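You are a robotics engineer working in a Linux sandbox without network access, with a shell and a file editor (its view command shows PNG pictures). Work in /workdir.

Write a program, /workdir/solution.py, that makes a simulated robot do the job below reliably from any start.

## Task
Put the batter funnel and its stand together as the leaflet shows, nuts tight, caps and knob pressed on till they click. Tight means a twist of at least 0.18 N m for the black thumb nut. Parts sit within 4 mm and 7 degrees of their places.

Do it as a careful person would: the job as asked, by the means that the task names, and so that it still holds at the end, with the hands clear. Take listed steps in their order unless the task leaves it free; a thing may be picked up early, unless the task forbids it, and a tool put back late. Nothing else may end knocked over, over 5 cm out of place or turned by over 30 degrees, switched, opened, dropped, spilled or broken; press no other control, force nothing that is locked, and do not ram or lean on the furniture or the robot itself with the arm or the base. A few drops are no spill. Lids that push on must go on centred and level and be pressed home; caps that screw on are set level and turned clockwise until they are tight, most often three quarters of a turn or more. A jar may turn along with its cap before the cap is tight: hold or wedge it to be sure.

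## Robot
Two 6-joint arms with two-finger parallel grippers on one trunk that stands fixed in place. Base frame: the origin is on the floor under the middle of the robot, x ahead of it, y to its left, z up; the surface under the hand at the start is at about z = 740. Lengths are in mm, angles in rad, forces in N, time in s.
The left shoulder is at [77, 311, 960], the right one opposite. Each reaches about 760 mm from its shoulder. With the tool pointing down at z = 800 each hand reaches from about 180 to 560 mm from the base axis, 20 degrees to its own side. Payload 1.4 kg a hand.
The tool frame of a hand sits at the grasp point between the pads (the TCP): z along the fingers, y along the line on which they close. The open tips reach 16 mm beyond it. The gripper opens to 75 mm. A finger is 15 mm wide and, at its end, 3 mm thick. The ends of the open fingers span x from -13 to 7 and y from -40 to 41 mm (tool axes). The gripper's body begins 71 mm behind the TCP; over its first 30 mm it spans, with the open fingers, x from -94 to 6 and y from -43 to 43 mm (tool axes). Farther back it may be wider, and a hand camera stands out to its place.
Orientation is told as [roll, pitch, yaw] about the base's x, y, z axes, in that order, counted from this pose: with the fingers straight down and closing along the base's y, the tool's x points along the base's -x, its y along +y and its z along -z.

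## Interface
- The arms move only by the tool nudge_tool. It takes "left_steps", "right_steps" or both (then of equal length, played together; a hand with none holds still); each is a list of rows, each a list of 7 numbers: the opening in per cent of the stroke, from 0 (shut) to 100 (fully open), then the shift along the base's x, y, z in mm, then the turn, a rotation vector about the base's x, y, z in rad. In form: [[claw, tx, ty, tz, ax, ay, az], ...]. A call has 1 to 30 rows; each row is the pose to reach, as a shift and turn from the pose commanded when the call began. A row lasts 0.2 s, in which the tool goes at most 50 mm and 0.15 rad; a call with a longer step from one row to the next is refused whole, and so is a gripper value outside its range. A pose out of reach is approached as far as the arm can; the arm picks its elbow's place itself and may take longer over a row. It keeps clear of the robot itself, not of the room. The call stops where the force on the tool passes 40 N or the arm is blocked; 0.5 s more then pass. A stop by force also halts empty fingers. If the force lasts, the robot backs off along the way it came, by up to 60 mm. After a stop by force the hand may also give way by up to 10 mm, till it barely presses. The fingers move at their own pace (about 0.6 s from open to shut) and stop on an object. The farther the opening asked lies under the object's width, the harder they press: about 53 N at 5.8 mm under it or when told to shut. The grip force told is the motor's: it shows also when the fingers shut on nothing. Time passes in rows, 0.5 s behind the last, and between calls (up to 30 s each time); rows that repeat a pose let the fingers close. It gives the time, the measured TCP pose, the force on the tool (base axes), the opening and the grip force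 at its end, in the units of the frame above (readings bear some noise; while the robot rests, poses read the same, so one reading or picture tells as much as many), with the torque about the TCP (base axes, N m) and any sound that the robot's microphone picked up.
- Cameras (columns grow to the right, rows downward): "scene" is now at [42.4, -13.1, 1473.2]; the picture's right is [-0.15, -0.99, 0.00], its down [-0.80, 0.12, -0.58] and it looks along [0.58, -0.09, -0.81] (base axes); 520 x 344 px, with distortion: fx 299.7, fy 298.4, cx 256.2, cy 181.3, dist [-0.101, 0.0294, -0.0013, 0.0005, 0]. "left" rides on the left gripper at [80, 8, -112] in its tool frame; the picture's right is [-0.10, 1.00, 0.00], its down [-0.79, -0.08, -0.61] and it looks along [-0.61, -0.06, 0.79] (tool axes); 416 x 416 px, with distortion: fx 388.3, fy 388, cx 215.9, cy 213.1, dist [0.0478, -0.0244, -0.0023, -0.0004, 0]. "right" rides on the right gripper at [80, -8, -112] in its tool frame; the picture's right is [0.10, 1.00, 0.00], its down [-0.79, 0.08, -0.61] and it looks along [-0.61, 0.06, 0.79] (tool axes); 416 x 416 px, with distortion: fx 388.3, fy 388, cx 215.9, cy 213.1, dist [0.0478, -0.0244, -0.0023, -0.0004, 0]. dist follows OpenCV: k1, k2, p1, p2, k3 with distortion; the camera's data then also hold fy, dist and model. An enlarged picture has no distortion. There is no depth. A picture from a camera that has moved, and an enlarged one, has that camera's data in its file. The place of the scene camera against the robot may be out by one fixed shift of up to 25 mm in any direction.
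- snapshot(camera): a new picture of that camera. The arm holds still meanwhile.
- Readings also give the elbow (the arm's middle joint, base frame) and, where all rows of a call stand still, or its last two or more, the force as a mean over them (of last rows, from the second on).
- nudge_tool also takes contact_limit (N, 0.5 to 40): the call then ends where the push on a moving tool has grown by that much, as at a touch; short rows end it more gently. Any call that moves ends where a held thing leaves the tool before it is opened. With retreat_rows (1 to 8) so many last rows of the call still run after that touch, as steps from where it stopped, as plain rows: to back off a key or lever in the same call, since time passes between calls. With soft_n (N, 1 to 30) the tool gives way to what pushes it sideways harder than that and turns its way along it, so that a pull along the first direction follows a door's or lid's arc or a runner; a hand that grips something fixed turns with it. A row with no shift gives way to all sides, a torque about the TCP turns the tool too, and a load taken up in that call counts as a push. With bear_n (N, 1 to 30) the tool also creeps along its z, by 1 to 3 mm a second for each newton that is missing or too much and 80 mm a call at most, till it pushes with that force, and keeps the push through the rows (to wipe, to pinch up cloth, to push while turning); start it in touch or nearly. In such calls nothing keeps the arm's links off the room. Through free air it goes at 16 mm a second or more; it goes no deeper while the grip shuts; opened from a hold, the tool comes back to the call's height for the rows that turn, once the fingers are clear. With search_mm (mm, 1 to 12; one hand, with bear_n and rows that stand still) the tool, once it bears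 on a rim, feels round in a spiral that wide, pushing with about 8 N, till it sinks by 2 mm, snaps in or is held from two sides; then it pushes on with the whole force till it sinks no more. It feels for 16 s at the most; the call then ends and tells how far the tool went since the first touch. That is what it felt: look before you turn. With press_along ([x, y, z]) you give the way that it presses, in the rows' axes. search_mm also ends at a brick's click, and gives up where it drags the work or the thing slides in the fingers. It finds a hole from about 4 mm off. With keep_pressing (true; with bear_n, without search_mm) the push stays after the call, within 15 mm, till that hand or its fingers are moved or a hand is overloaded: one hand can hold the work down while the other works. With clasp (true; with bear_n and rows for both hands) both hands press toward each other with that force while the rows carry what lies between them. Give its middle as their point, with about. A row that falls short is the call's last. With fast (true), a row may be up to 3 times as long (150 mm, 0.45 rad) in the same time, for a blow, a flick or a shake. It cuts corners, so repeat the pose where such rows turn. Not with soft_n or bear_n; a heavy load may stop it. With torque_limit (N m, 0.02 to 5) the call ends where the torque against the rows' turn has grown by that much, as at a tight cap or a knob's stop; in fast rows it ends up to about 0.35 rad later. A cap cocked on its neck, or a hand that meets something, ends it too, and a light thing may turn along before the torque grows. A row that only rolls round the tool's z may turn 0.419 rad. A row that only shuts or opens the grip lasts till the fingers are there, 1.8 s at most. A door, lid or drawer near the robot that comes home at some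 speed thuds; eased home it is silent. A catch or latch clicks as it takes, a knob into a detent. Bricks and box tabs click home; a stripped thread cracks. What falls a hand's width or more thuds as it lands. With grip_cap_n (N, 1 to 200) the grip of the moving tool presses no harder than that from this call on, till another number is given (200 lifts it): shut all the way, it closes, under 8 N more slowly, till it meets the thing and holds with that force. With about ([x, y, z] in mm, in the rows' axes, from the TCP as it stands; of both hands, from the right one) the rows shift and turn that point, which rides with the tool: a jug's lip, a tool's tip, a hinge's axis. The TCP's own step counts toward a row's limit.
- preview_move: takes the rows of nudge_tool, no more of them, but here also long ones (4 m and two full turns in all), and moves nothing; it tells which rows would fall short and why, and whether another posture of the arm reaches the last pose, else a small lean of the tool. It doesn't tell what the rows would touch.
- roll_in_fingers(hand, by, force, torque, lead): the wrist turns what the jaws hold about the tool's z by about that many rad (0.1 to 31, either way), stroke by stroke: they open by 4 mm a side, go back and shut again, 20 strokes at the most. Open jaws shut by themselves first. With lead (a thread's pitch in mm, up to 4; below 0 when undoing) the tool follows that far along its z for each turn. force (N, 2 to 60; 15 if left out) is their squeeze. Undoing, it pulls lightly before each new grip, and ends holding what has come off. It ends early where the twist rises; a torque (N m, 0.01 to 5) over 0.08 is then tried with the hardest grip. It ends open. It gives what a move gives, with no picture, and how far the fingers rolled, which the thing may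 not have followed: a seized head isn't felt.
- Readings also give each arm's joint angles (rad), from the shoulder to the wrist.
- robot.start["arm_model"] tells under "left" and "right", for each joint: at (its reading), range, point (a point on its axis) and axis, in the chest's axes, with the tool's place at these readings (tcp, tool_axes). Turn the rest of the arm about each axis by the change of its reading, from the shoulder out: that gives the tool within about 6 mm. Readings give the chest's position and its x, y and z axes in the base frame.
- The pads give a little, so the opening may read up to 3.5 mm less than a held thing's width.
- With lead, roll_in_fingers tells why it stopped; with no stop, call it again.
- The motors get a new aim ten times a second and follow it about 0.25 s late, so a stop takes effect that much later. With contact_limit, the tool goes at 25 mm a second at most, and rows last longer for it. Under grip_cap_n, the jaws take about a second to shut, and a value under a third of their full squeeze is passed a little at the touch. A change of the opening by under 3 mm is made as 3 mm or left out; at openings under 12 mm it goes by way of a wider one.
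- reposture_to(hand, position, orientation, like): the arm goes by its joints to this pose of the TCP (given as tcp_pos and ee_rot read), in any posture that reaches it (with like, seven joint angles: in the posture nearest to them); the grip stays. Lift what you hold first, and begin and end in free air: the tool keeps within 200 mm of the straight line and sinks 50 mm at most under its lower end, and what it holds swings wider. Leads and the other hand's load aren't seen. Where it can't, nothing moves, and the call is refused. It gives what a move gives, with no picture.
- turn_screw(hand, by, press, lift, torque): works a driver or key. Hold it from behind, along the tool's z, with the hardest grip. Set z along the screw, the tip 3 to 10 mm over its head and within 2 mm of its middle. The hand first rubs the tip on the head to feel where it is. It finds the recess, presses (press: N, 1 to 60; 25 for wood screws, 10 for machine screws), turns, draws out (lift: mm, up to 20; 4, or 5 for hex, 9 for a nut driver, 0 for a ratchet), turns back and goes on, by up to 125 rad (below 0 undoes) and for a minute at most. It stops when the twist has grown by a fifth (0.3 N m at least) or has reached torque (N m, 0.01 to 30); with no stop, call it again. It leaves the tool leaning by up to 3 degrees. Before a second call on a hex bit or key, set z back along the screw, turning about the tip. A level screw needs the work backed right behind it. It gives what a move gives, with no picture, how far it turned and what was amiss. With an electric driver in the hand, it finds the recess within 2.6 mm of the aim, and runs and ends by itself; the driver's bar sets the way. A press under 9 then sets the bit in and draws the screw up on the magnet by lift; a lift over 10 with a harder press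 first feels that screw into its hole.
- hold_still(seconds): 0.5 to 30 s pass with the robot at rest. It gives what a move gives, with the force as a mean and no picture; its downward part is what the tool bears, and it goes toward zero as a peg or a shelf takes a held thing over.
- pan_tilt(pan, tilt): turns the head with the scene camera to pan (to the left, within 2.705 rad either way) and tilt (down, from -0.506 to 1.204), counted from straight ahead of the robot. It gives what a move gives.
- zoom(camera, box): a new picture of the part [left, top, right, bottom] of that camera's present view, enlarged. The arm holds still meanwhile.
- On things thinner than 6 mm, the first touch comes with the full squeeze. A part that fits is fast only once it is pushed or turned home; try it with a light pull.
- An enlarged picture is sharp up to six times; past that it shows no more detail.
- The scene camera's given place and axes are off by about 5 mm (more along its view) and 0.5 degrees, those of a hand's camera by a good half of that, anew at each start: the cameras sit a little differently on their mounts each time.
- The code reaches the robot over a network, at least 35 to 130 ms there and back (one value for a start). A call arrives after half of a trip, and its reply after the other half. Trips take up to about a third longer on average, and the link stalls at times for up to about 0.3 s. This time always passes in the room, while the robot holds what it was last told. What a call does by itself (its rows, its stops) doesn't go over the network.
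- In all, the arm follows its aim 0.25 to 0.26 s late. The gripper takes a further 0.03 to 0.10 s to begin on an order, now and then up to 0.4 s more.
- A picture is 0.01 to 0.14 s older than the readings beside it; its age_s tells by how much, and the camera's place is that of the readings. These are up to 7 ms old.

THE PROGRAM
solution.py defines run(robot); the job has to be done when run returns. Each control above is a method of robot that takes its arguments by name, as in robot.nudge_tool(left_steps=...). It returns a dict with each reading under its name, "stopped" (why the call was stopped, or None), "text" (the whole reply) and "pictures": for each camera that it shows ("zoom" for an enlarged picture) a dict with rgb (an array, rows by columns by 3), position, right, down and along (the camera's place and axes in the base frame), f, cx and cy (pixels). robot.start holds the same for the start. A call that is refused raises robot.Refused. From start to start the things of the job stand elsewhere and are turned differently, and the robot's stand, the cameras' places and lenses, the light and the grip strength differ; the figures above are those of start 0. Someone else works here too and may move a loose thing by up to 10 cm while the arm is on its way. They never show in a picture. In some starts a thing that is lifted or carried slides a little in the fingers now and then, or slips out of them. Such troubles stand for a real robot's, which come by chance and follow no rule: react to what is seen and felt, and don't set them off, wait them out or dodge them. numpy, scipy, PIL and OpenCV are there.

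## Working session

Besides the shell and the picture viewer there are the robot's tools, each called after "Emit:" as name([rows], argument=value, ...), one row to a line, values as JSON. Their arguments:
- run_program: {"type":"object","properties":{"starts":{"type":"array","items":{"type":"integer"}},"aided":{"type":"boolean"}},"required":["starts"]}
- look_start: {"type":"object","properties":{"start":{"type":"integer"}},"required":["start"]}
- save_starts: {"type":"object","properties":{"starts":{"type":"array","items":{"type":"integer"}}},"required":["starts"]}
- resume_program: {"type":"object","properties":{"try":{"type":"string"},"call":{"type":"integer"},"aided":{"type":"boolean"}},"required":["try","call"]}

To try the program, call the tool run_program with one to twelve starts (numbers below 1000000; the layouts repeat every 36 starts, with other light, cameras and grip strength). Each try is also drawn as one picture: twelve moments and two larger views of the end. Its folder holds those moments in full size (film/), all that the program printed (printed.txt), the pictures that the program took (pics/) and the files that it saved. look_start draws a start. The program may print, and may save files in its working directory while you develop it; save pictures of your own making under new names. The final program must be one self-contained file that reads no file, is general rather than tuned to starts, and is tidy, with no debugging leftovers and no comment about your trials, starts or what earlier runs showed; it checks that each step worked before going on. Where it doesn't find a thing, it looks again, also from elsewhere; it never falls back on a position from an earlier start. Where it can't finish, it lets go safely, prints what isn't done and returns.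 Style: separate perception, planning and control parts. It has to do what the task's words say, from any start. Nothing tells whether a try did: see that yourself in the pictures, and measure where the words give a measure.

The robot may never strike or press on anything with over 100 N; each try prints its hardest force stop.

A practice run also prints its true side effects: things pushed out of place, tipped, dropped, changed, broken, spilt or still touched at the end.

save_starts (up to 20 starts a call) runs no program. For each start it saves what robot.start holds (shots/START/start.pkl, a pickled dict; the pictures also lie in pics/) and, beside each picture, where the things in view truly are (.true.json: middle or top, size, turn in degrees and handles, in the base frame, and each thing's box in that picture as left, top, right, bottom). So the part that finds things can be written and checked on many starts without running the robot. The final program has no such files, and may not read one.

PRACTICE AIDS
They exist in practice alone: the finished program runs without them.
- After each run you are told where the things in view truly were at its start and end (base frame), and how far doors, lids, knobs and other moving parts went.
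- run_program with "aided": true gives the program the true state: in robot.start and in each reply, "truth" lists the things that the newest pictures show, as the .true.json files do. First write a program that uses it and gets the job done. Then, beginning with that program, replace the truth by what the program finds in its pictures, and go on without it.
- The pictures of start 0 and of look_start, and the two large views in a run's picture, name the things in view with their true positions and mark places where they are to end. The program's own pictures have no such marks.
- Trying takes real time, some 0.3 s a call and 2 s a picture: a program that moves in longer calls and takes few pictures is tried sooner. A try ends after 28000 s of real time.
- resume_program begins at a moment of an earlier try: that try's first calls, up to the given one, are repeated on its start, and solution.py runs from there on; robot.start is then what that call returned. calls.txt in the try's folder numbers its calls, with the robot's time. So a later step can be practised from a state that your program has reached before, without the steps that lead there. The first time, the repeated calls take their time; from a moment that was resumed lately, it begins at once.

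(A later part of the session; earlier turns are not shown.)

```bash
cd /workdir && sed -n 255,296p src/j_job.py; cat src/h_planning.py
```

```text
            part.tried.append(grip)
            hand.relax()
            self.back_off(hand)
            raise Trouble("the fingers don't get round it")
        hand.shut(kind.squeeze)
        trace('grip', hand.width, self.rig.reply[hand.side + '_gripper_force'])  #DEV
        hand.load, hand.grip, part.state = part, grip, "held"
        part.hand_over(hand.tool, part.play(1.0, 0.03, about=apply(inverse(part.T) @ tool, PAD)))
        part.value = moved(part.value, -apply(inverse(hand.T) @ tool, PAD)[1] * EY)
        if not hand.holds:
            part.tried.append(grip)
            self.let_go(hand)
            raise Trouble("the fingers missed it")
        hand.slide([moved(hand.T, 32 * EZ)])
        self.check_load(hand)
        return True

    def check_load(self, hand, slack=1.0):
        """Measure how the held part sits in the fingers; it may have slid or turned between the pads."""
        part = hand.load
        part.loosen(part.slip(hand, slack))
        if hand.holds:
            return self.scene.look(hand, [part], part.corners, 12, part.slip(hand, 4.0)).accept(0.4)
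        raise Trouble("it has slipped out of the fingers")

    def landings(self, hand, rests):
        """Poses of the held part and of the tool for setting it down, the best first."""
        part = hand.load
        for options in (rests, resting_places(self.scene, part), makeshift_places(self.scene, part)):
            reaches = [self.reach(hand, part, grips_like(inverse(part.value), hand.span, leeway), moved(T, drop * EZ),
                                  extra=drop, caution=0.3) for T, leeway in options for drop in (0, 3, 7)]
            for reach in sorted(reaches, key=lambda reach: reach.least.min()):
                if reach.best() is not None:
                    yield reach.part_pose, reach.best()

    def set_down(self, hand, rests=()):
        """Put the held part down on the board, if possible in one of these rests, given as (pose, leeway)."""
        part, kind = hand.load, hand.load.kind
        for rest, tool in itertools.islice(self.landings(hand, rests), 12):
            if self.find_way(hand, hand.tool.joints_for(moved(tool, 28 * EZ)), [tool]):
                trace('set down', kind.name, apply(rest, kind.shape.middle), np.degrees(np.arccos(rest[2, 2].clip(-1, 1))).round(), len(rests))  #DEV
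                self.check_load(hand)
# ======================================================================================
# Planning: free room, routes, grips and regrips
# ======================================================================================

SPARE_OPENING = 14.0
# Each level tells whether stopovers are allowed, how much wider than the part the fingers open, and the caution.
LEVELS_OF_CARE = ((False, 14.0, 1.0), (False, 7.0, 1.0), (True, 14.0, 1.0), (True, 7.0, 1.0), (True, 6.0, 0.6))
PAD_POINTS = np.array([(1, 0, 3), (1, 0, 6), (1, 0, 9), (1, 0, 12), (4, 0, 12.7), (-2, 0, 12.7)])
PITCH_STEP = np.radians(10)
FULL_CIRCLE = np.arange(-17, 19) * PITCH_STEP
JOINT_LEVERS = np.array([450, 450, 350, 335, 335, 250])
SLANTS = (np.pi / 2, 0.35, -0.35, 1.2, -1.2, 0.75, -0.75)


def clearance(centres, radii, bodies, far=30.0):
    """For each set of balls in a stack, the smallest gap to any of the bodies (at most far)."""
    flat, radii = centres.reshape(-1, 3), np.tile(radii, len(centres))
    gaps = np.full(len(flat), far)
    low, high = flat.min(0) - radii.max() - far, flat.max(0) + radii.max() + far
    for body in bodies:
        T, shape = body.T, body.shape
        corners = apply(T, shape.corners)
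        if (corners.max(0) > low).all() and (corners.min(0) < high).all():
            local = apply(inverse(T), flat)
            outside = np.maximum(np.abs(local - shape.middle) - (shape.high - shape.middle), 0)
            near = np.flatnonzero(np.sqrt((outside * outside).sum(1)) - radii < gaps)
            if len(near):
                gaps[near] = np.minimum(gaps[near], shape.distance(local[near]) - radii[near])
    return gaps.reshape(len(centres), -1).min(1)


def arm_balls(arm, q, balls):
    """Centres and radii of the balls that ride with the tool and of those round the links, for a stack of angles."""
    T, points, axes = arm.rough_chain(q)
    shoulder, elbow, wrist, knuckle = np.moveaxis(points[:, 1:5], 1, 0)
    links = [knuckle + 62 * axes[:, 4], (knuckle + wrist) / 2, *np.linspace(wrist, elbow, 6), (shoulder + elbow) / 2]
    return (np.concatenate([apply(T, balls[:, :3]), np.stack(links, 1)], 1),
            np.r_[balls[:, 3], np.full(len(links), 44.0)])


def gaps_between(centres, radii, other_centres, other_radii):
    """For each set of balls in a stack, the smallest gap to one other set of balls."""
    gaps = cdist(centres.reshape(-1, 3), other_centres) - other_radii
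    return (gaps.min(1).reshape(len(centres), -1) - radii).min(1)


class Room:
    """What one arm, with these balls riding on its tool, has to keep clear of."""

    def __init__(self, arm, balls, bodies, other=None):
        self.arm, self.balls, self.bodies, self.other = arm, balls, bodies, other

    def gaps(self, q):
        """The least gap for each set of angles. The robot shuns its platform going by the readings, not the truth."""
        centres, radii = arm_balls(self.arm, np.asarray(q), self.balls)
        as_read = apply(moved(chain(np.asarray(q))[0], self.arm.foot), self.balls[:, :3])
        gaps = np.minimum(clearance(centres, radii, self.bodies), clearance(as_read, self.balls[:, 3], [Solid(PLATFORM)]))
        return gaps if self.other is None else np.minimum(gaps, gaps_between(centres, radii, *self.other) - 10)

    def waypoints(self, ends, end_tools):
        """Joint angles to try on the way: first above both ends, then scattered between them, the nearest first."""
        rng = np.random.default_rng(0)
        inward = unit((self.arm.root()[:3, 3] - end_tools[:, :3, 3]) * [1, 1, 0])
        raised = [self.arm.rough_joints_for(moved(end_tools, up * EZ + back * inward))
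                  for up in (35, 80, 0, 140, 200) for back in (0, 60, 140) if up or back]
        mixed = ends[0] + rng.uniform(-0.1, 1.1, (400, 1)) * (ends[1] - ends[0])
        mixed += rng.normal([0, -0.35, 0, 0, 0, 0], [0.3, 0.35, 0.35, 0.5, 0.4, 0.4], mixed.shape)
        nodes = np.vstack(raised + [mixed[cdist(mixed * JOINT_LEVERS, ends * JOINT_LEVERS).sum(1).argsort()]])
        return nodes[joint_room(nodes) > 0.05]

    def route(self, goal, margin=20.0):
        """The corners of a free way in joint space from where the arm is to the goal, or None.

        Ways are grown from both ends until they meet. Near the ends they may be as tight as the ends are.
        """
        ends = np.array([self.arm.q, goal])
        end_gaps, end_tools = self.gaps(ends), self.arm.rough_chain(ends)[0]

        def free(q):
            away = cdist(self.arm.rough_chain(q)[0][:, :3, 3], end_tools[:, :3, 3])
            return self.gaps(q) > np.minimum((end_gaps - 1.5 + 0.2 * away).min(1), margin)

        def passable(a, b):
            q = np.linspace(a, b, int(travel(a, b) / 12) + 2)
            return free(q[2::5] if len(q) > 10 else q).all() and free(q).all()

        def extended(ways, q):
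            nearest = sorted(ways, key=lambda way: np.linalg.norm((way[-1] - q) * JOINT_LEVERS))[:2]
            return next(([*way, q] for way in nearest if passable(way[-1], q)), None)

        def shortened(way):
            k = next((k for k in range(len(way) - 1, 1, -1) if passable(way[0], way[k])), 1)
            return [way[k], *shortened(way[k:])] if len(way) > 1 else []

        if passable(*ends):
            return [goal]
        nodes, outward, homeward = self.waypoints(ends, end_tools), [[ends[0]]], [[goal]]
        for q in nodes[free(nodes)][:120]:
            out, home = extended(outward, q), extended(homeward, q)
            if out and home:
                return shortened(out + home[-2::-1])
            outward += [out] if out else []
            homeward += [home] if home else []
        return None


def strain(q, least_room):
    """A cost for postures near the joints' limits and with a stretched elbow."""
    room = joint_room(q)
    cost = 2 * np.maximum(0.9 - q[..., 2], 0) + 3 * np.maximum(0.3 - room, 0) + 0.15 * (q[..., 4:] ** 2).sum(-1)
    return np.where(room > least_room, cost, np.inf)


def way_out(T):
    """The tool's poses on leaving a part that it held at T: up first, then back to where the camera sees it."""
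    back = -T[..., :3, 2]
    return np.array([moved(T, up * EZ + away * back) for up, away in ((0, 0), (10, 0), (20, 0), (20, 20), (20, 42))])


@dataclass
class Grips:
    """Poses of the tool in a part's frame. Those that differ in pitch alone follow each other in rows.

    The fingers come with the opening, and have the part if they stop between the two widths.
    """

    T: np.ndarray
    pitch: np.ndarray
    cost: np.ndarray
    opening: float
    row: int = 1
    widths: tuple = ()


def depth_cost(pad):
    """Grips cost least where they have the part deep between the middles of the pads."""
    return 0.012 * (pad[..., 2] - 3) ** 2 + 0.1 * np.abs(pad[..., 0] - 1)


@lru_cache(None)
def grips_for(kind, spare):
    """The grips on a kind of part for fingers that open by so much more than its width."""
    pitches = FULL_CIRCLE if kind.turns == 0 else np.arange(-3, 10) * PITCH_STEP
    poses, cost = [], []
    for (point, heading, _), pad in itertools.product(kind.holds, PAD_POINTS[:4] if kind.large else PAD_POINTS):
        R = tool_axes(heading, pitches)
        poses.append(pose(R, point - R @ pad))
        cost += [depth_cost(pad)] * len(pitches)
    poses, opening = np.concatenate(poses), min(kind.width + spare, FULL_OPENING)
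    balls = hand_balls(round(opening))
    cost = np.where(clearance(apply(poses, balls[:, :3]), balls[:, 3], [Solid(kind.shape)]) > 1.5, cost, np.inf)
    return Grips(poses, np.resize(pitches, len(poses)), cost, opening, len(pitches), (kind.width - 5, kind.width + 5))


def slanted_grips(kind, slant):
    """Grips that close across a small part at a slant, or along its axis. They serve to get it out of a tight spot."""
    R = turning(EX, slant) @ tool_axes(0.0, FULL_CIRCLE)
    across = (kind.shape.skin - kind.shape.middle) @ R[0, :, 1]
    middle = kind.shape.middle + R[0, :, 1] * (across.max() + across.min()) / 2
    poses = np.concatenate([pose(R, middle - R @ pad) for pad in PAD_POINTS[2:]])
    cost = np.repeat(depth_cost(PAD_POINTS[2:]), len(FULL_CIRCLE))
    return Grips(poses, np.resize(FULL_CIRCLE, len(poses)), cost, np.ptp(across) + 7,
                 widths=(6, np.ptp(across) + 3))


def turning_grips(kind):
    """Grips on a nut that is home, so high that the fingertips stay clear of what is under it."""
    pitches = np.arange(2, 7) * PITCH_STEP
    R = tool_axes(0.0, pitches)
    return replace(grips_for(kind, SPARE_OPENING), T=pose(R, 10.5 * EZ - R @ [3.5, 0, 12.2]), pitch=pitches, cost=0 * pitches)


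def grips_like(T, opening, leeway=0.0):
    """The grip T, and what it would be if the part were turned between the pads by up to the leeway."""
    turns = np.linspace(-leeway, leeway, 7) if leeway > 0.05 else np.zeros(1)
    poses = T @ pose(p=PAD) @ pose(turning(EY, turns)) @ pose(p=-PAD)
    return Grips(poses, 0 * turns, 5 * np.abs(turns), opening)


class Reach:
    """What each grip costs one arm on a part in a given pose. Collisions are checked in full only on demand.

    Plans are made with full caution, so that the moves, checked with less, still find room.
    A part that has to be pressed needs a firm posture.
    """

    def __init__(self, arm, kind, grips, T, floors, bodies, lift=30.0, extra=0.0, caution=1.0, firm=False):
        self.arm, self.part_pose = arm, T
        self.least_room, self.least_gap = 0.1 * caution, 2.6 * caution - 1.6
        shut = hand_balls(round(kind.width))
        self.room = Room(arm, np.vstack([hand_balls(round(grips.opening)), shut[shut[:, 2] > 0]]), bodies)
        self.tools = (T @ kind.symmetries) @ grips.T[:, None]
        self.cost = np.full(self.tools.shape[:2], np.inf)
        self.cost[:] = (grips.cost + extra)[:, None]
        self.cost[self.tools[..., 2, 2] > 0.3] = np.inf
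        for rise in (0, lift):
            left = np.isfinite(self.cost)
            self.cost[left] += strain(arm.rough_joints_for(moved(self.tools[left], rise * EZ)), self.least_room) / 2
        left = np.isfinite(self.cost)
        if firm:
            give = softness(arm.rough_joints_for(self.tools[left]))
            self.cost[left] += np.where(give < 7.5 / caution, give ** 2 / 6, np.inf)
        if left.any():
            balls = self.room.balls[ConvexHull(self.room.balls[:, :3]).vertices]
            low = clearance(apply(self.tools[left], balls[:, :3]), balls[:, 3], floors, far=3.0) < self.least_gap
            self.cost[left] += np.where(low, np.inf, 0)
        self.checked = np.zeros(len(self.cost), bool)

    @property
    def least(self):
        return self.cost.min(1)

    def check(self, grip):
        self.checked[grip] = True
        turns = np.flatnonzero(np.isfinite(self.cost[grip]))
        if len(turns) == 0:
            return
        q = self.arm.rough_joints_for(way_out(self.tools[grip, turns]))
        gaps = np.where(joint_room(q) > self.least_room / 2, self.room.gaps(np.nan_to_num(q).reshape(-1, 6)).reshape(len(q), -1), -9)
        tight = 0.25 * np.maximum(4 - gaps[0], 0) + 0.15 * np.maximum(10 - gaps[2:].min(0), 0)
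        self.cost[grip, turns] += np.where(gaps.min(0) > self.least_gap, tight, np.inf)

    def is_free(self, grip, turn):
        self.check(grip)
        return np.isfinite(self.cost[grip, turn])

    def tool(self, grip):
        return self.tools[grip, self.cost[grip].argmin()]

    def arc(self, grip):
        """The longest run of the grip's free tool poses round the part, clockwise, that the joints can follow."""
        self.check(grip)
        free = np.isfinite(self.cost[grip])
        q = self.arm.rough_joints_for(self.tools[grip])
        joined = free & np.roll(free, 1) & (np.abs(q - np.roll(q, 1, 0)).max(1) < 0.6)
        runs = [[k, *(j - 1 for j in itertools.takewhile(joined.__getitem__, range(k, k - 16, -1)))]
                for k in np.flatnonzero(free)]
        return self.tools[grip, max(runs, key=len, default=[])]

    def best(self):
        """The tool's pose for the cheapest grip that is free, or None."""
        while np.isfinite(self.least.min()):
            grip = self.least.argmin()
            if self.checked[grip]:
                return self.tool(grip)
            self.check(grip)
        return None


@dataclass
class Stop:
    """A pose on a part's way to its place, with each hand's reach there."""

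    reaches: list
    T: np.ndarray
    leeway: float = 0.0

    def taking(self):
        return np.concatenate([reach.least for reach in self.reaches])

    def leaving(self, row):
        """For each grip: the cost of letting the part go here, and the grip whose tool pose serves for it."""
        costs, steps = self.taking(), int(self.leeway / PITCH_STEP)
        index, shifts = np.arange(len(costs)), np.arange(-steps, steps + 1)[:, None]
        near = index - index % row + (index + shifts) % row
        options = costs[near] + 5 * PITCH_STEP * np.abs(shifts)
        return options.min(0), near[options.argmin(0), index]


def cheapest_way(start, stopovers, goal, row):
    """The cost and the first move (hand's number, tool's pose, next stop) of the best way through up to two stopovers."""
    stops = [start, *stopovers, goal]
    takes, leaves = [s.taking() for s in stops], [s.leaving(row) for s in stops]
    count = len(takes[0]) // len(start.reaches)
    moves = np.array([(take + [cost for cost, _ in leaves]).min(1) for take in takes]) + 6.0
    for _ in range(400):
        total = moves[0, :, None] + moves + moves[:, -1]
        np.fill_diagonal(total, moves[0] + moves[:, -1])
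        total[[0, -1]] = total[:, [0, -1]] = np.inf
        total[-1, -1] = moves[0, -1]
        if not np.isfinite(total.min()):
            break
        path = list(dict.fromkeys([0, *np.unravel_index(total.argmin(), total.shape), len(stops) - 1]))
        grips = [(takes[a] + leaves[b][0]).argmin() for a, b in zip(path, path[1:])]
        used = [use for a, b, g in zip(path, path[1:], grips) for use in ((a, g), (b, leaves[b][1][g]))]
        unchecked = [(i, g) for i, g in dict.fromkeys(used) if not stops[i].reaches[g // count].checked[g % count]]
        if not unchecked:
            hand = grips[0] // count
            return total.min(), hand, start.reaches[hand].tool(grips[0] % count), stops[path[1]]
        for i, g in unchecked:
            stops[i].reaches[g // count].check(g % count)
            takes[i], leaves[i] = stops[i].taking(), stops[i].leaving(row)
            moves[i] = (takes[i] + [cost for cost, _ in leaves]).min(1) + 6.0
            moves[:, i] = (takes + leaves[i][0]).min(1) + 6.0
    return np.inf, None, None, None


def roomy_spots(scene, part):
    """Points on the board where a part may be set down: two on either side of the plate."""
    spots = np.array([(x, y, BOARD_Z) for x in (-100, -50, 0, 50, 100) for y in np.arange(-380, 381, 40.0)])
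    girth = np.median(part.shape.high - part.shape.low)
    room = clearance(spots[:, None] + 8 * EZ, np.zeros(1), scene.things(part), far=150.0) - girth / 2
    room = np.minimum(room, (BOARD_HALF - np.abs(spots[:, :2])).min(1) - part.kind.size / 2 + 15)
    worth = np.minimum(room, 50) - 0.06 * np.linalg.norm(apply(inverse(scene.rig.base.T), spots)[:, :2] - [400, 0], axis=1)
    for side in (1, -1):
        left = (spots[:, 1] * side > 0) & (room > 8)
        for _ in range(2):
            if left.any():
                spot = spots[np.where(left, worth, -np.inf).argmax()]
                left &= np.linalg.norm(spots - spot, axis=1) > 110
                yield spot


def laid_out(scene, part, rests):
    """The free poses on the roomy spots of a part that lies in these ways, given as (axes, leeway)."""
    kind, skin = part.kind, part.shape.skin[::len(part.shape.skin) // 150 + 1]
    poses = [(kind.centred(R, spot + kind.half_height(R) * EZ), leeway) for spot in roomy_spots(scene, part)
             for R, leeway in rests]
    return [(T, leeway) for T, leeway in poses
            if clearance(apply(T, skin)[None], np.zeros(len(skin)), scene.things(part)) > 7]


def resting_places(scene, part):
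    """Poses, each with its leeway, in which a part will stay when it is set down."""
    return laid_out(scene, part, [(R, rest.leeway) for rest in part.kind.rests if rest.leeway
                                  for R in part.kind.orientations(rest.tilt, 0.8)])


def makeshift_places(scene, part):
    """The like for a held part that fits none of those: poses that are handy for the arm, from which it may tip."""
    return laid_out(scene, part, [(R, 0.3) for R in tool_axes(np.arange(8) * np.pi / 4, 0.3) @ part.value[:3, :3]])


def roomiest(tool, opening, bodies):
    """Of the poses within two millimetres of the tool's, the one at which the open fingertips have most room."""
    shifts = np.array([(x, y, 0) for x in (0, -1.5, 1.5) for y in (0, -1, 1, -2, 2)])
    tools, balls = tool @ pose(p=shifts), hand_balls(round(opening))
    tips = balls[balls[:, 2] > -5]
    centres = apply(moved(tools, 3 * EZ), tips[:, :3]).reshape(-1, 1, 3)
    gaps = clearance(centres, np.zeros(1), bodies).reshape(len(tools), -1) - tips[:, 3]
    return tools[(np.exp(-gaps).max(1) + 0.04 * np.linalg.norm(shifts, axis=1)).argmin()]


def camera_poses(arm, mount, focus, distances, pitches):
    """Tool poses that aim the hand's camera at a point, a little beyond the fingertips, and their joint angles."""
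    heading, pitch, distance = (a.ravel() for a in np.meshgrid(np.arange(20) * np.pi / 10, pitches, distances))
    R = tool_axes(heading, pitch)
    tools = pose(R, focus - R @ unit([-0.48, 0, 0.88]) * distance[:, None] - R @ mount[:3, 3])
    q = arm.rough_joints_for(tools)
    return tools[joint_room(q) > 0.12], q[joint_room(q) > 0.12]


def open_views(hand, room, points, bodies):
    """Joint angles, each with its worth, at which a hand's camera looks down on these points past the bodies."""
    focus = points.mean(0)
    distances = np.array([215, 285, 365]) + np.ptp(points, axis=0).max() / 2
    tools, q = camera_poses(hand.tool, hand.camera.value, focus, distances, (-0.6, -0.3, 0.0, 0.3))
    eyes = apply(tools, hand.camera.value[:3, 3])
    return [(min(unit(eye - focus)[2], 0.85) * unhidden(points, eye, bodies).mean() ** 2 - np.linalg.norm(eye - focus) / 2000, angles)
            for eye, angles, gap in zip(eyes, q, room.gaps(q) if len(q) else []) if gap > 22]


def side_views(hand, room, first_eye, focus, bodies, blockers):
    """Joint angles, the best first, at which a hand's camera adds most to another eye's view of bodies at a point."""
    tools, q = camera_poses(hand.tool, hand.camera.value, focus, (235, 290, 360, 450), (-0.1, 0.2, 0.5, 0.8))
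    if len(q) == 0:
        return []
    eyes = apply(tools, hand.camera.value[:3, 3])
    rays, distance = unit(focus - eyes), np.linalg.norm(focus - eyes, axis=1)
    worth = (1 - (rays @ unit(focus - first_eye)) ** 2) / np.sqrt(distance) * np.exp(-0.1 * np.abs(q - hand.tool.q).max(1))
    worth *= room.gaps(q) > 22
    blockers, ranked = [b for b in blockers if b is not hand and b not in hand.limbs], []
    for k in [k for k in np.argsort(-worth)[:45] if worth[k] > 0]:
        shares = []
        for body in bodies:
            rows = body.shape.edges(apply(inverse(body.T), eyes[k]), 3.0)
            X = apply(body.T, rows[:, :3] + 0.25 * rows[:, 6:9])
            X = X[np.linalg.norm(X - focus, axis=1) < 22 + bodies[0].shape.high[1]]
            shares.append(unhidden(X[::len(X) // 150 + 1], eyes[k], blockers).mean() if len(X) else 1)
        ranked.append((worth[k] * min(shares), k))
    return [q[k] for value, k in sorted(ranked, reverse=True) if value > 0]
```

```bash
cd /workdir && cat src/i_control.py; cat lg.sh; cat dev/t45.py; cat dev/t44.py; cat dev/t15.py; cat lk.py
```

```text
# ======================================================================================
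# Control: the robot, its hands and cameras
# ======================================================================================

ARM_FOOT = {"left": np.array([60.0, 300.0, 0.0]), "right": np.array([60.0, -300.0, 0.0])}
JOINT_FRICTION = np.array([5.0, 16.0, 10.0, 8.5, 6.0, 7.5]) / 1000


class Trouble(Exception):
    """A move or a step went otherwise than planned."""


class Gone(Trouble):
    """A part isn't where it was left."""


def camera_pose(data):
    U, _, V = np.linalg.svd(np.array([data["right"], data["down"], data["along"]]).T)
    return pose(U @ V, data["position"])


def eased(length, top=46.0):
    """The shares of a way that rows reach which start and end slowly."""
    for count in itertools.count(1):
        k = np.arange(count)
        steps = np.minimum(np.minimum(14 + 16 * k, 7 + 13 * k[::-1]), top)
        if steps.sum() >= length:
            return np.cumsum(steps) / steps.sum()


class Hand:
    """One arm with its gripper and camera. Its moves are told as true poses of the tool in the world.

    The joints are springs with friction: each one trails its aim by its friction, on the side it came from.
    The span is the opening with which the fingers take their present load and let it go; they hold it between the widths.
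    """

    def __init__(self, rig, side):
        self.rig, self.side = rig, side
        self.foot = ARM_FOOT[side] + rig.reply["chest position"]
        self.tool = ArmErrors(rig.belief, rig.base, self.foot, self.joints_read())
        self.lens = rig.reply["pictures"][side]
        self.cast = colour_cast(self.lens["rgb"])
        self.mounts = [inverse(self.pose_read()) @ camera_pose(self.lens)]
        self.camera = Frame(rig.belief, self.mounts[0], spread(3.0, 0.005), self.tool)
        self.aim = self.tool.q
        self.friction = JOINT_FRICTION
        self.opening = self.span = FULL_OPENING
        self.widths = (0, 0)
        self.load = self.grip = None
        self.limbs = [Solid(shape) for shape in LIMBS]

    def pose_read(self):
        reply = self.rig.reply
        return pose(Rotation.from_euler("xyz", reply[self.side + "_ee_rot"]).as_matrix() @ FINGERS_DOWN,
                    reply[self.side + "_tcp_pos"])

    def joints_read(self):
        return solve_joints(moved(self.pose_read(), -self.foot), clip=True)

    @property
    def T(self):
        return self.tool.T

    @property
    def width(self):
        return self.rig.reply[self.side + "_grip_width"]

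    @property
    def shape(self):
        return hand_shape(round(self.width))

    @property
    def torque(self):
        return self.rig.reply[self.side + "_ft_torque"]

    @property
    def holds(self):
        """Whether the fingers have stopped on something as wide as their load."""
        return max(self.widths[0], 1.2) < self.width < self.widths[1]

    def get_ready(self, grips):
        self.span, self.widths = grips.opening, grips.widths

    def solids(self):
        """The hand and the arm's links as they hide things from the cameras."""
        joints = self.tool.rough_chain(self.tool.q)[1][1:5]
        for limb, start, end in zip(self.limbs, joints, joints[1:]):
            limb.at = pose(swing(EZ, end - start), start)
        return [self, *self.limbs]

    def balls(self):
        """Balls that cover the hand and what it holds."""
        balls = hand_balls(round(self.width))
        if self.load is None:
            return balls
        skin = apply(self.load.value, self.load.shape.skin[::len(self.load.shape.skin) // 180 + 1])
        return np.vstack([balls, np.c_[skin, np.ones(len(skin))]])

    def view(self):
        return Lens(self.lens, self.camera)

    def picture(self, box=None):
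        data = self.rig.photograph(self.side, box)
        seen = camera_pose(data)
        if len(self.mounts) < 12:
            self.mounts.append(inverse(self.pose_read()) @ seen)
        mount = pose(Rotation.from_matrix([m[:3, :3] for m in self.mounts]).mean().as_matrix(),
                     np.mean(self.mounts, 0)[:3, 3])
        self.tool.read(solve_joints(moved(seen @ inverse(mount), -self.foot), clip=True))
        return Picture(data, self.camera)

    def play(self, aims, expected=None, **options):
        """Send the motors through these aims, a row for each, or more where they lie far apart.

        Returns whether they were stopped for the expected reason; any other stop is a trouble.
        """
        rows, last = [], self.aim
        for q in aims:
            if not joint_room(q) > -0.03:
                raise Trouble("a pose is out of reach")
            rows += list(np.linspace(last, q, int(travel(last, q) / 48) + 2)[1:])
            last = q
        for first in range(0, len(rows), 30):
            start, batch = chain(self.aim)[0], np.array(rows[first:first + 30])
            steps = [[self.opening / FULL_OPENING * 100, *(T[:3, 3] - start[:3, 3]),
                      *rotvec(T[:3, :3] @ start[:3, :3].T)] for T in chain(batch)[0]]
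            reply = self.rig.call("nudge_tool", **{self.side + "_steps": np.array(steps).tolist()}, **options)
            self.aim = self.tool.q if reply["stopped"] else batch[-1]
            if reply["stopped"] and expected and expected in reply["stopped"]:
                return True
            if reply["stopped"]:
                raise Trouble(reply["stopped"])
        return False

    def follow(self, path, free=True, **options):
        """Go through these motor angles, leading each joint by its friction. Free moves tell what the lead is."""
        q0, lead = self.tool.q, self.aim - self.tool.q
        aims, way, last, turned_at = [], np.zeros(6), q0, q0
        for q in path:
            going = np.abs(q - last) > 0.0008
            turned_at = np.where(going & (np.sign(q - last) != way), last, turned_at)
            way, last = np.where(going, np.sign(q - last), way), np.where(going, q, last)
            aims.append(np.clip(q + np.where(way != 0, way * self.friction, lead), JOINT_LOW - 0.02, JOINT_HIGH + 0.02))
        stopped = self.play(aims, **options)
        trace('follow', self.side, free, q0, lead, way, path[-1], self.aim, self.tool.q, len(path))  #DEV
        if free:
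            q = self.tool.q
            turned_back = (way * lead < -0.8 * self.friction) & (np.abs(q - q0).max() < 0.15)
            self.friction = np.clip(self.friction - 0.15 * turned_back * way * (q - path[-1]),
                                    0.4 * JOINT_FRICTION, 2 * JOINT_FRICTION)
            self.aim = q + np.where(way * (q - turned_at) > 0.003, way * self.friction,
                                    np.clip(self.aim - q, -self.friction, self.friction))
        return stopped

    def travel_through(self, corners):
        path, last = [], self.tool.q
        for q in corners:
            path += list(last + eased(travel(last, q))[:, None] * (q - last))
            last = q
        self.follow(path)

    def slide(self, poses, step=14.0, free=True):
        """Go in straight lines through these poses."""
        path, last = [], self.T
        for T in poses:
            length = max(np.linalg.norm(T[:3, 3] - last[:3, 3]), 200 * np.linalg.norm(rotvec(T[:3, :3] @ last[:3, :3].T)))
            path += [self.tool.joints_for(between(last, T, share))
                     for share in np.linspace(0, 1, int(length / step) + 2)[1:]]
            last = T
        if path:
            self.follow(path, free)

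    def offset(self, goal, point):
        """The shift of a point of the tool and the tool's turn that lead to the goal."""
        return np.r_[apply(goal, point) - apply(self.T, point), rotvec(goal[:3, :3] @ self.T[:3, :3].T)]

    def nudge(self, goal, point, weights, free=True):
        """One small step toward the goal, made by those joints that will carry it out most surely."""
        q, lead = self.tool.q, self.aim - self.tool.q
        root = np.kron(np.eye(2), self.tool.root()[:3, :3])
        J, wanted = weights[:, None] * (root @ jacobian(q, point)), weights * self.offset(goal, point)
        best = (np.inf, None)
        for used in itertools.product((0, 1), repeat=6):
            step = np.linalg.solve((J * used).T @ (J * used) + 25 * np.eye(6), (J * used).T @ wanted)
            doubt = (0.0007 + 0.13 * np.abs(np.sign(step) * self.friction - lead)) * used
            cost = ((J @ step - wanted) ** 2).sum() + ((J * doubt) ** 2).sum()
            if cost < best[0]:
                best = (cost, step)
        self.follow([q + best[1]], free)

    def steer(self, goal, point, lever, tolerance, tries=5, heights=0.4):
        """Bring a point of the tool to where the goal has it.

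        A turn counts as a shift at the lever's length, and heights count less than other shifts.
        """
        weights = np.array([1, 1, heights, lever, lever, lever])
        for _ in range(tries):
            if np.linalg.norm(weights * self.offset(goal, point)) < tolerance:
                break
            self.nudge(goal, point, weights)
        trace('steer', self.side, self.offset(goal, point) * [1, 1, 1, 1e3, 1e3, 1e3], _)  #DEV

    def land(self, goal, point):
        """Bring a point of the tool down to the face that lies where the goal has it. Returns whether it met that spot."""
        for _ in range(3):
            self.slide([moved(goal, 7 * EZ)])
            self.steer(moved(goal, 2.5 * EZ), point, 10, 1.0, heights=0.7)
            self.steer(goal, point, 10, 0.7, heights=0.7)
            miss = self.offset(goal, point)
            trace('land', miss, _)  #DEV
            if np.hypot(*miss[:2]) < 1.2 and miss[2] > -1.3:
                return True
        return False

    def give_for(self, force, point, q):
        """How far the aims must lie beyond the joint angles q for a point of the tool to press with a force (N)."""
        return jacobian(q, point)[:3].T @ (force @ self.tool.root()[:3, :3] / 1000) / JOINT_STIFFNESS

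    def press(self, force, point, rocking=0.0):
        """Press down with a point of the tool, rising to a force and easing off again.

        If it lags too far behind its aim, the arm counts as blocked; in a soft posture it therefore presses less.
        """
        q, asides = self.tool.q, np.repeat([EX, EY, -EX, -EY], 2, 0) * rocking if rocking else []
        ramp = np.outer(np.linspace(0, -min(force, 215 / softness(q)), 7), EZ)
        forces = [*ramp[1:], *ramp[[-1] * 4], *(ramp[-1] + aside for aside in asides), *ramp[-2::-1], *ramp[[0] * 3]]
        self.play([np.clip(q + self.give_for(F, point, q), JOINT_LOW, JOINT_HIGH) for F in forces], expected="blocked")

    def relax(self):
        self.play([self.tool.q])

    def open(self, width):
        self.opening = min(width, FULL_OPENING)
        self.relax()

    def shut(self, squeeze):
        self.opening = 0.0
        self.play([self.aim], grip_cap_n=squeeze if squeeze < 50 else 200)


class Rig:
    """The robot: its latest readings, the belief about it, its head and hands.

    It listens for parts that click on, and counts those that have popped off and not snapped back.
    """

    def __init__(self, robot):
        self.robot, self.reply = robot, robot.start
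        self.belief = Belief()
        self.base = Frame(self.belief, np.eye(4), np.zeros((6, 6)))
        self.head = Frame(self.belief, np.eye(4), np.zeros((6, 6)), self.base)
        self.lens = robot.start["pictures"]["scene"]
        self.cast = colour_cast(self.lens["rgb"])
        self.clicked, self.popped = False, 0
        self.hands = [Hand(self, side) for side in ARM_FOOT]

    def other(self, hand):
        return self.hands[hand is self.hands[0]]

    def arms(self):
        return [solid for hand in self.hands for solid in hand.solids()]

    def ask(self, name, **arguments):
        try:
            reply = getattr(self.robot, name)(**arguments)
        except self.robot.Refused as refusal:
            raise Trouble(f"the robot refused: {refusal}") from refusal
        heard = " ".join(line for line in reply["text"].splitlines() if line.startswith("heard"))
        for sound in re.findall("snap|click|pop", heard):
            if sound == "pop":
                self.popped += 1
            elif self.popped:
                self.popped -= 1
            else:
                self.clicked = True
        return reply

    def call(self, name, **arguments):
        self.reply = self.ask(name, **arguments)
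        for hand in self.hands:
            hand.tool.read(hand.joints_read())
        return self.reply

    def photograph(self, camera, box=None):
        if box is None:
            return self.ask("snapshot", camera=camera)["pictures"][camera]
        return self.ask("zoom", camera=camera, box=[int(v) for v in box])["pictures"]["zoom"]

    def turn_head(self, pan, tilt):
        self.call("pan_tilt", pan=float(pan), tilt=float(tilt))
        data = self.photograph("scene")
        self.head.reset(self.base.T @ camera_pose(data), spread(14.0, 0.01), self.base)
        return Picture(data, self.head)

    def view(self):
        return Lens(self.lens, self.head)

    def picture(self, box=None):
        return Picture(self.photograph("scene", box), self.head)
#!/bin/bash
# lg.sh RUN [pattern]: short log
for f in runs/$1*/log.txt; do echo "--- $f"; grep -E "${2:-=====|TROUBLE|press|STOPPED|TEXT|MEND|Error}" $f | sed -E 's/ [0-9]+s\]/]/; s/\(left hand\)|\(right hand\)//; s/stopped in row//' | cut -c1-${3:-110}; done
from t44 import *
job=off('044_start12/ck/1223_t.pkl'); sc=job.scene; part=sc.missing(KINDS['funnel']); STATE['job']=job
for h in job.rig.hands: h.tool.q=PARKED[h.side]
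for p in sc.known():
    if p.state=='loose': print(p.kind.name,p.middle.round())
spots=[]
for n in range(1265,1280):
    s=Search(sc,job.rig,getpic(job,n,job.rig.head),part).outlines(part.kind.rests[0]); spots+=s
print([(round(float(w),2),p.round()) for w,p in sorted(spots,key=lambda s:-s[0])[:6]])
job.rig.picture=lambda box=None: getpic(job,1280,job.rig.head)
sc.try_spots(job.rig,part.kind,spots); print(part.state,part.middle)
why(job,part)
t=time.time(); p=job.plan([part],PLACES[10]); print(time.time()-t, p and (p[1].side,p[3]))
print(open('log.txt').read())
from t15 import *
import json
np.set_printoptions(precision=2,suppress=True)
def getpic(job,n,cam):
    f=glob.glob(f'/workdir/runs/044_start12/pics/{n}_*.json')[0]; d=json.load(open(f)); d['rgb']=cv2.imread(f[:-4]+'png')[...,::-1].copy(); return Picture(d,cam)
if __name__=='__main__':
    job=off(sorted(glob.glob('/workdir/runs/044_start12/ck/*_t.pkl'))[-1].split('runs/')[1]); sc=job.scene; part=sc.missing(KINDS['funnel'])
    for h in job.rig.hands: h.tool.q=PARKED[h.side]
    pic=getpic(job,1280,job.rig.head); S=Search(sc,job.rig,pic,part); kind=part.kind
    for rest in kind.rests: print(rest.tilt,[(round(float(w),2),p.round()) for w,p in S.outlines(rest)])
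    true=apply(job.rig.base.T,[413,-307,789.]); print(true)
    res=[]
    for tilt in (0.8,0.95,1.08,1.25,1.4,1.57):
        for R in [turning(EZ,h)@turning(EY,tilt)@turning(EZ,s) for h in np.arange(2,4.4,.15) for s in (-.9,-.6,-.3,0,.3,.6,.9)]:
            w,m=S.slide(R,true,30); res.append((w,tilt,R,m))
    res.sort(key=lambda r:-r[0]); out=[]
    for w,tilt,R,m in res[:8]:
        g=S.rate(Guess(kind.centred(R,m),(5,5,4),(.05,.05,.08)),None)
        print(round(w,3),tilt,R[:,2],m,g.merit,getattr(g,'notes',None),g.fitted is not None and np.degrees(np.arccos(g.fitted[2,2])))
        if g.fitted is not None: out.append(g)
    g=max(out,key=lambda g:g.merit); pic.rgb=bright(pic.rgb); save_img('/workdir/pics/a.png',cv2.resize(overlay(pic,[Solid(kind.shape,at=g.fitted)],[],px=5),None,fx=2,fy=2)); print(g.fitted, apply(g.fitted,kind.shape.middle))
from off import *
def why(job,part,T=None,lift=30.,caution=1.,spare=14.):
    grips=grips_for(part.kind,spare); T=part.T if T is None else T
    print(part.kind.name,apply(T,part.shape.middle),'base',apply(inverse(job.rig.base.T),apply(T,part.shape.middle)),'tilt',np.degrees(np.arccos(T[2,2])).round())
    for hand in job.rig.hands:
        r=job.reach(hand,part,grips,T,lift=lift,caution=caution)
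        tools=r.tools; ok=np.isfinite(grips.cost)[:,None]&(tools[...,2,2]<.3)
        q=hand.tool.rough_joints_for(tools); j=ok&(joint_room(q)>.1)&(joint_room(hand.tool.rough_joints_for(moved(tools,lift*EZ)))>.1)
        a=np.isfinite(r.cost)
        for g in range(len(r.cost)): r.check(g)
        b=np.isfinite(r.cost)
        print(' ',hand.side,'down',ok.sum(),'joints',j.sum(),'floors',a.sum(),'all',b.sum(),'pitches',sorted(set(np.degrees(grips.pitch[b.any(1)]).round().astype(int).tolist())))
if __name__=='__main__':
    job=off('025_start11/ck/*_9.pkl'); part=job.scene.loose(KINDS['cap'])[0]; why(job,part)
    for T,l in resting_places(job.scene,part)[:10]: why(job,part,T)
    why(job,part,job.scene.target(PLACES[9]))
    job=off('021_start15/ck/*_0.pkl')
    for p in job.scene.known():
        if not p.kind.large: why(job,p)
"""lk.py size RUN:ids RUN:ids ...   (old form: RUN ids size)"""
import sys,glob,cv2,numpy as np
a=sys.argv[1:]
if not a[0].isdigit(): a=[a[2] if len(a)>2 else '300',a[0]+':'+a[1]]
size=int(a[0]); files=[]
for g in a[1:]:
    r,ids=g.split(':'); d=sorted(glob.glob('/workdir/runs/'+r.replace('.','_start')))[-1]
    for x in ids.split(','):
        if x.endswith('r'): files.append(f'{d}/looks/{int(x[:-1]):03d}r.jpg')
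        else: files+=[f'{d}/looks/{i:03d}.jpg' for i in range(int(x.split('-')[0]),int(x.split('-')[-1])+1)]
cols=min(len(files),1500//size)
M=np.zeros((size*((len(files)+cols-1)//cols),size*cols,3),np.uint8)
for k,f in enumerate(files):
    im=cv2.imread(f)
    if im is None: continue
    im=cv2.resize(im,(size,size*im.shape[0]//im.shape[1]),interpolation=cv2.INTER_AREA); M[k//cols*size:k//cols*size+im.shape[0],k%cols*size:k%cols*size+size]=im
cv2.imwrite('/workdir/pics/a.png',M)
```

```bash
cd /workdir && for n in 18 19 20 21 22 23 24 25 26 27 28 29; do echo "--- $n: $(wc -l < runs/048_start$n/calls.txt) calls; $(tail -1 runs/048_start$n/calls.txt | cut -c1-80)"; done; ls runs/048_start18; ls -la --time-style=full-iso runs/ | tail -15; grep -n -E "=====|TROUBLE|STOPPED|found|known" runs/048_start18/log.txt | head -50 | cut -c1-200
```

```text
--- 18: 5716 calls; 5716 7933.6 s zoom
--- 19: 1845 calls; 1845 2751.3 s nudge_tool
--- 20: 1826 calls; 1826 3304.9 s zoom
--- 21: 1064 calls; 1064 1082.1 s zoom
--- 22: 990 calls; 990 1246.7 s zoom
--- 23: 1267 calls; 1267 1746.1 s nudge_tool
--- 24: 2690 calls; 2690 4740.0 s zoom
--- 25: 832 calls; 832 883.0 s nudge_tool
--- 26: 53 calls; 53 81.0 s snapshot
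--- 27: 841 calls; 841 825.2 s nudge_tool
--- 28: 861 calls; 861 975.5 s nudge_tool
--- 29: 1587 calls; 1587 2015.8 s nudge_tool
calls.txt
ck
film
film.png
log.txt
looks
pics
printed.txt
solution.py
drwxr-xr-x   4 agent agent 4096 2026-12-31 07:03:02.894212693 +0000 045_start17
drwxr-xr-x   5 agent agent 4096 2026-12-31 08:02:24.118362900 +0000 046_start17
drwxr-xr-x   4 agent agent 4096 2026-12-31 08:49:48.222482860 +0000 047_start0
drwxr-xr-x   6 agent agent 4096 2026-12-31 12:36:54.603057598 +0000 048_start18
drwxr-xr-x   6 agent agent 4096 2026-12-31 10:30:25.118737486 +0000 048_start19
drwxr-xr-x   6 agent agent 4096 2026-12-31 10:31:44.702740842 +0000 048_start20
drwxr-xr-x   6 agent agent 4096 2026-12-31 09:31:02.158587206 +0000 048_start21
drwxr-xr-x   6 agent agent 4096 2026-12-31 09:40:21.374610793 +0000 048_start22
drwxr-xr-x   6 agent agent 4096 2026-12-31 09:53:57.250645205 +0000 048_start23
drwxr-xr-x   6 agent agent 4096 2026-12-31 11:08:12.974833140 +0000 048_start24
drwxr-xr-x   6 agent agent 4096 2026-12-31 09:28:45.322581435 +0000 048_start25
drwxr-xr-x   5 agent agent 4096 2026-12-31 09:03:00.470516275 +0000 048_start26
drwxr-xr-x   6 agent agent 4096 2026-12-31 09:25:13.730572510 +0000 048_start27
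drwxr-xr-x   6 agent agent 4096 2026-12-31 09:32:57.166592057 +0000 048_start28
drwxr-xr-x   6 agent agent 4096 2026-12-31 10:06:17.382676423 +0000 048_start29
120:[203 401s] ===== wide nozzle
199:[351 696s] TROUBLE wide nozzle it can't be made out in the fingers
200:[352 696s] STOPPED stopped in row 4 (right hand): the force on the tool passed its limit at 47 N (the readings are from after the stop); the commanded pose is now the measured one
202:[352 698s] TROUBLE wide nozzle stopped in row 4 (right hand): the force on the tool passed its limit at 47 N (the readings are from after the stop); the commanded pose is now the measured one
374:[584 1063s] TROUBLE wide nozzle it can't be made out in the fingers
375:[586 1067s] STOPPED stopped in row 8 (right hand): the force on the tool passed its limit at 43 N (the readings are from after the stop); the commanded pose is now the measured one
377:[586 1069s] TROUBLE wide nozzle stopped in row 8 (right hand): the force on the tool passed its limit at 43 N (the readings are from after the stop); the commanded pose is now the measured one
564:[853 1437s] TROUBLE wide nozzle it can't be made out in the fingers
584:[881 1459s] TROUBLE wide nozzle it doesn't sit right
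591:[890 1480s] ===== narrow nozzle
683:[1045 1723s] TROUBLE narrow nozzle it is nowhere to be seen
763:[1188 1940s] TROUBLE narrow nozzle it is nowhere to be seen
845:[1332 2162s] TROUBLE narrow nozzle it is nowhere to be seen
919:[1466 2374s] TROUBLE narrow nozzle it is nowhere to be seen
949:[1552 2479s] TROUBLE narrow nozzle it is nowhere to be seen
1071:[1736 2762s] TROUBLE narrow nozzle it is nowhere to be seen
1132:[1855 2921s] TROUBLE narrow nozzle it is nowhere to be seen
1198:[1979 3097s] TROUBLE narrow nozzle it is nowhere to be seen
1199:[1979 3097s] TROUBLE GAVE UP narrow nozzle
1201:[1979 3097s] ===== drip cup
1555:[2710 4101s] TROUBLE drip cup it isn't where it was seen
1611:[2825 4262s] TROUBLE drip cup it is nowhere to be seen
1669:[2940 4420s] TROUBLE drip cup it is nowhere to be seen
1731:[3059 4584s] TROUBLE drip cup it is nowhere to be seen
1790:[3174 4736s] TROUBLE drip cup it is nowhere to be seen
1848:[3289 4889s] TROUBLE drip cup it is nowhere to be seen
1904:[3402 5042s] TROUBLE drip cup it is nowhere to be seen
1963:[3517 5195s] TROUBLE drip cup it is nowhere to be seen
1964:[3517 5195s] TROUBLE GAVE UP drip cup
1966:[3517 5195s] ===== far leg
2032:[3651 5373s] TROUBLE far leg the fingers don't get round it
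2143:[3824 5608s] TROUBLE far leg it isn't where it was seen
2422:[4233 6102s] TROUBLE far leg no hand can bring it to its place
2512:[4385 6306s] TROUBLE far leg it isn't where it was seen
2736:[4740 6738s] TROUBLE far leg no hand can bring it to its place
2858:[4930 6965s] TROUBLE far leg the fingers missed it
3247:[5516 7669s] TROUBLE far leg it isn't where it was seen
3382:[5716 7934s] TROUBLE far leg it isn't where it was seen
```

```bash
cd /workdir && cat dev/drive.py; cat dev/off.py; cat stats_truth.py; ls shots | tr '\n' ' '
```

```text
"""dev driver: logging, checkpoints, truth-fed survey"""
import core, pickle, time, os, glob, sys, traceback
from tools import *
STATE=dict(n=0,looks=0,follow=[],job=None,t0=time.time(),truth={})
def log(*a):
    j=STATE['job']; t=j.rig.reply['time_s'] if j else 0
    with open('log.txt','a') as f: print(f"[{STATE['n']} {t:.0f}s]",*a,file=f)
class Wrap:
    def __init__(s,r): s.r=r; s.start=r.start; s.Refused=r.Refused
    def __getattr__(s,name):
        def f(**k):
            rep=getattr(s.r,name)(**k); STATE['n']+=1
            if rep.get('stopped'): log('STOPPED',rep['stopped'])
            odd=[l for l in rep['text'].splitlines() if name not in('zoom','snapshot') and not l.startswith(('time_s','left_','right_','chest','head','left joints','right joints','stops so'))]
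            odd=[l for l in odd if 'stopped' not in l]
            if odd: log('TEXT',' | '.join(odd)[:300])
            if 'truth' in rep: STATE['last_truth']=rep['truth']
            return rep
        return f
def name_of(b): return b.kind.name if hasattr(b,'kind') else [k for k,v in vars(core).items() if v is b.shape][0]
def trace(tag,*a):
    if tag=='follow': STATE['follow'].append(a); return
    if tag=='look':
        pic,bodies,blockers,fit=a; k=STATE['looks']=STATE['looks']+1; os.makedirs('looks',exist_ok=True)
        side=[h.side for h in STATE['job'].rig.hands if h.camera is pic.camera]
        B=pic.camera.belief; saved=B.save(); before=[inverse(pic.camera.T)@b.T for b in bodies]
        if fit.change is not None: B.restore(saved,fit.change)
        pic.T=pic.camera.T; rgb=pic.rgb; pic.rgb=bright(rgb); im=overlay(pic,bodies,blockers,px=7); pic.rgb=rgb
        if side: pickle.dump((dict(freeze(pic),rgb=cv2.imencode('.png',pic.rgb)[1]),[(name_of(b),b.T) for b in bodies],[(name_of(b),b.T) for b in blockers if hasattr(b,'kind') and b not in bodies],[(h.T,round(h.width)) for h in STATE['job'].rig.hands]),open(f'looks/{k:03d}.fit','wb'))
        mv=[np.linalg.norm(apply(inverse(pic.T)@b.T,b.shape.middle)-apply(o,b.shape.middle)) for b,o in zip(bodies,before)]
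        B.restore(saved); pic.T=pic.camera.T
        im=np.ascontiguousarray(im[::-1,::-1] if side else im); cv2.putText(im,f"{k} {fit.score:.2f}",(4,20),0,.6,(255,255,0),2); save_img(f'looks/{k:03d}.jpg',im)
        log(f'look {k}',side[0][0] if side else 'head',f'{fit.score:.2f} s{fit.surprise:.1f}',*[f"{name_of(b)}:{fit.score_of(b):.2f}/{len(fit.hits.get(b,()))}/{m:.1f}" for b,m in zip(bodies,mv)]); return
    if tag=='identify':
        pic,rated,canvas=a; rated=[(g.search,g) for g in rated]; S,best=max(rated,key=lambda p:p[1].merit,default=(None,None)); k=STATE['looks']=STATE['looks']+1; os.makedirs('looks',exist_ok=True)
        side=[h.side for h in STATE['job'].rig.hands if h.camera is pic.camera]; im=bright(pic.rgb); where=(); found=best is not None and best.sure
        tilt=lambda T: round(np.degrees(np.arccos(T[2,2].clip(-1,1))))
        if best is not None and best.fitted is not None:
            rgb=pic.rgb; pic.rgb=im; im=overlay(pic,[Solid(S.kind.shape,at=best.fitted)],S.scene.blockers(),px=7); pic.rgb=rgb; where=(apply(best.fitted,S.kind.shape.middle),)
        name=S.kind.name if S else '-'
        im=np.ascontiguousarray(im[::-1,::-1] if side else im); cv2.putText(im,f"{k} {name} {'' if found else 'NO'}",(4,20),0,.6,(255,255,0),2); save_img(f'looks/{k:03d}.jpg',im)
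        gs=sorted([(s,g) for s,g in rated if g.fitted is not None],key=lambda p:-p[1].merit)
        STATE.setdefault('rated',[]).append((k,[(s.kind.name,apply(g.fitted,s.kind.shape.middle),tilt(g.fitted),*g.notes,g.sure,g.merit) for s,g in gs]))
        if side or STATE.get('keep'): pickle.dump((freeze(pic),[(s.kind.name,g.fitted,g.merit) for s,g in gs],STATE.get('last_truth')),open(f'looks/{k:03d}.pkl','wb'))
        rival=[(s,g) for s,g in gs if s is not gs[0][0] or (abs if s.kind.flips else float)(g.fitted[:3,2]@gs[0][1].fitted[:3,2])<.8][:1]
        if gs and S.kind.colour!='steel':
            row=[canvas.tones*(.6+.4*canvas.free[:,None])]
            for s_,g in gs[:1]+rival:
                canvas.compare(s_.kind,g.fitted); layers,used,pred,shown=canvas.last; d=canvas.blurred(canvas.backdrop*~shown[:,None]); d[used]+=pred; row.append(d)
            row=np.hstack([cv2.resize(np.uint8(np.clip(r*1.2,0,255)).reshape(canvas.side,canvas.side,3),(166,166),interpolation=cv2.INTER_CUBIC)[::-1 if side else 1,::-1 if side else 1] for r in (row+[0*row[0]])[:3]])
            cv2.putText(row,f"{k} "+' '.join(f"{s_.kind.name[-3:]}{tilt(g.fitted)}:{g.merit:.0f}" for s_,g in gs[:1]+rival),(4,16),0,.5,(255,0,0),1); save_img(f'looks/{k:03d}r.jpg',row)
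        log(f'ident {k}',side[0][0] if side else 'head',name,'OK' if found else 'no',*where,*[f"[{s.kind.name[-3:]} {tilt(g.fitted)} e{g.notes[0]:.2f} c{g.notes[1]:.2f} g{g.notes[2]:.2f} m{g.merit:.4g}]" for s,g in gs[:1]+rival]); return
    if tag=='TROUBLE':
        checkpoint(STATE['job'],'t')
        if not isinstance(a[-1],Trouble): log('BUG Error',traceback.format_exc())
    log(tag,*[round(float(v),2) if isinstance(v,(float,np.floating)) else v for v in a])
core.trace=trace
SHARED={id(v):('g',k) for k,v in vars(core).items() if isinstance(v,Shape)}; SHARED.update({id(v):('k',k) for k,v in KINDS.items()}); SHARED.update({id(v):('p',k) for k,v in enumerate(PLACES)})
class P(pickle.Pickler):
    def persistent_id(s,o): return ('r',0) if isinstance(o,Wrap) else SHARED.get(id(o))
def checkpoint(job,tag):
    os.makedirs('ck',exist_ok=True); job.rig.reply={k:v for k,v in job.rig.reply.items() if k!='pictures'}
    with open(f"ck/{STATE['n']:04d}_{tag}.pkl",'wb') as f: P(f).dump((job,STATE['n'],STATE['looks']))
    log('CHECKPOINT',tag,f"real {time.time()-STATE['t0']:.0f} cpu {time.process_time():.0f}")
def load(path,robot):
    class U(pickle.Unpickler):
        def persistent_load(s,i): return robot if i[0]=='r' else {'g':vars(core),'k':KINDS,'p':PLACES}[i[0]][i[1]]
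    job,STATE['n'],STATE['looks']=U(open(path,'rb')).load()
    if not hasattr(job,'done'):
        job.done=[p for p in PLACES if p.name in getattr(job.scene,'fitted',())]; job.rig.clicked=False
        for h in job.rig.hands: h.limbs=[Solid(s) for s in LIMBS]
    for h in job.rig.hands: h.__dict__.setdefault('span',75.); h.__dict__.setdefault('widths',(0,0))
    job.rig.__dict__.setdefault('popped',0)
    return job
def drive(robot,resume=None,stop=None,hook=None,skip=(),tries=3):
    core.ATTEMPTS=tries
    robot=Wrap(robot)
    try:
        if robot.start['time_s']>0:
            paths=[p for r in resume.split() for p in glob.glob('/workdir/runs/'+r)]
            def misfit(p):
                r=load(p,robot).rig.reply; return abs(r['time_s']-robot.start['time_s'])/10+sum(np.abs(np.subtract(r[k],robot.start[k])).sum() for k in('left_tcp_pos','right_tcp_pos'))
            path=min(paths,key=misfit); job=STATE['job']=load(path,robot); log('RESUMED',path)
        else:
            job=STATE['job']=Job(robot); job.prepare(); log('MISSING',[p.kind.name for p in job.scene.parts if p.state=='missing']); checkpoint(job,'p')
        if not job.done and 'p' not in skip: job.clear_site()
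        if hook: return hook(job)
        for k,place in enumerate(PLACES[:stop]):
            if place not in job.done and k not in skip:
                checkpoint(job,str(k)); log('=====',place.name)
                try: job.complete(place)
                except Trouble:
                    if k>2: raise
                    log('TROUBLE GAVE UP',place.name); job.recover(False)
                if job.rig.popped: log('MEND'); job.mend()
        checkpoint(job,'end'); job.finish(); print('done')
    except Exception:
        log(traceback.format_exc()); print('failed')
from drive import *
import drive as D
class Dummy:
    Refused=Exception
def off(path):
    return load(glob.glob('/workdir/runs/'+path)[0],Dummy())
import json,sys,glob,collections
by=collections.defaultdict(list)
for s in range(18):
    T={}
    for c in ('scene','left','right'):
        d=json.load(open(f'shots/{s}/pics/000_{c}.true.json'))
        for t in d['things']: T[(t['name'],tuple(t['centre']))]=t
    ring=[t for t in T.values() if t['name']=='carrier ring']
    for t in T.values():
        by[t['name']].append((s,[int(v) for v in t['centre']],int(t['yaw']),t['tilt']))
for k,v in by.items():
    print(k,len(v)); print('   ',' '.join(f"{s}:{c[0]},{c[1]},{c[2]}/{y}"+(f"/T{t}" if t else '') for s,c,y,t in v))
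0 1 10 11 12 13 14 15 16 17 2 3 4 5 6 7 8 9 
```

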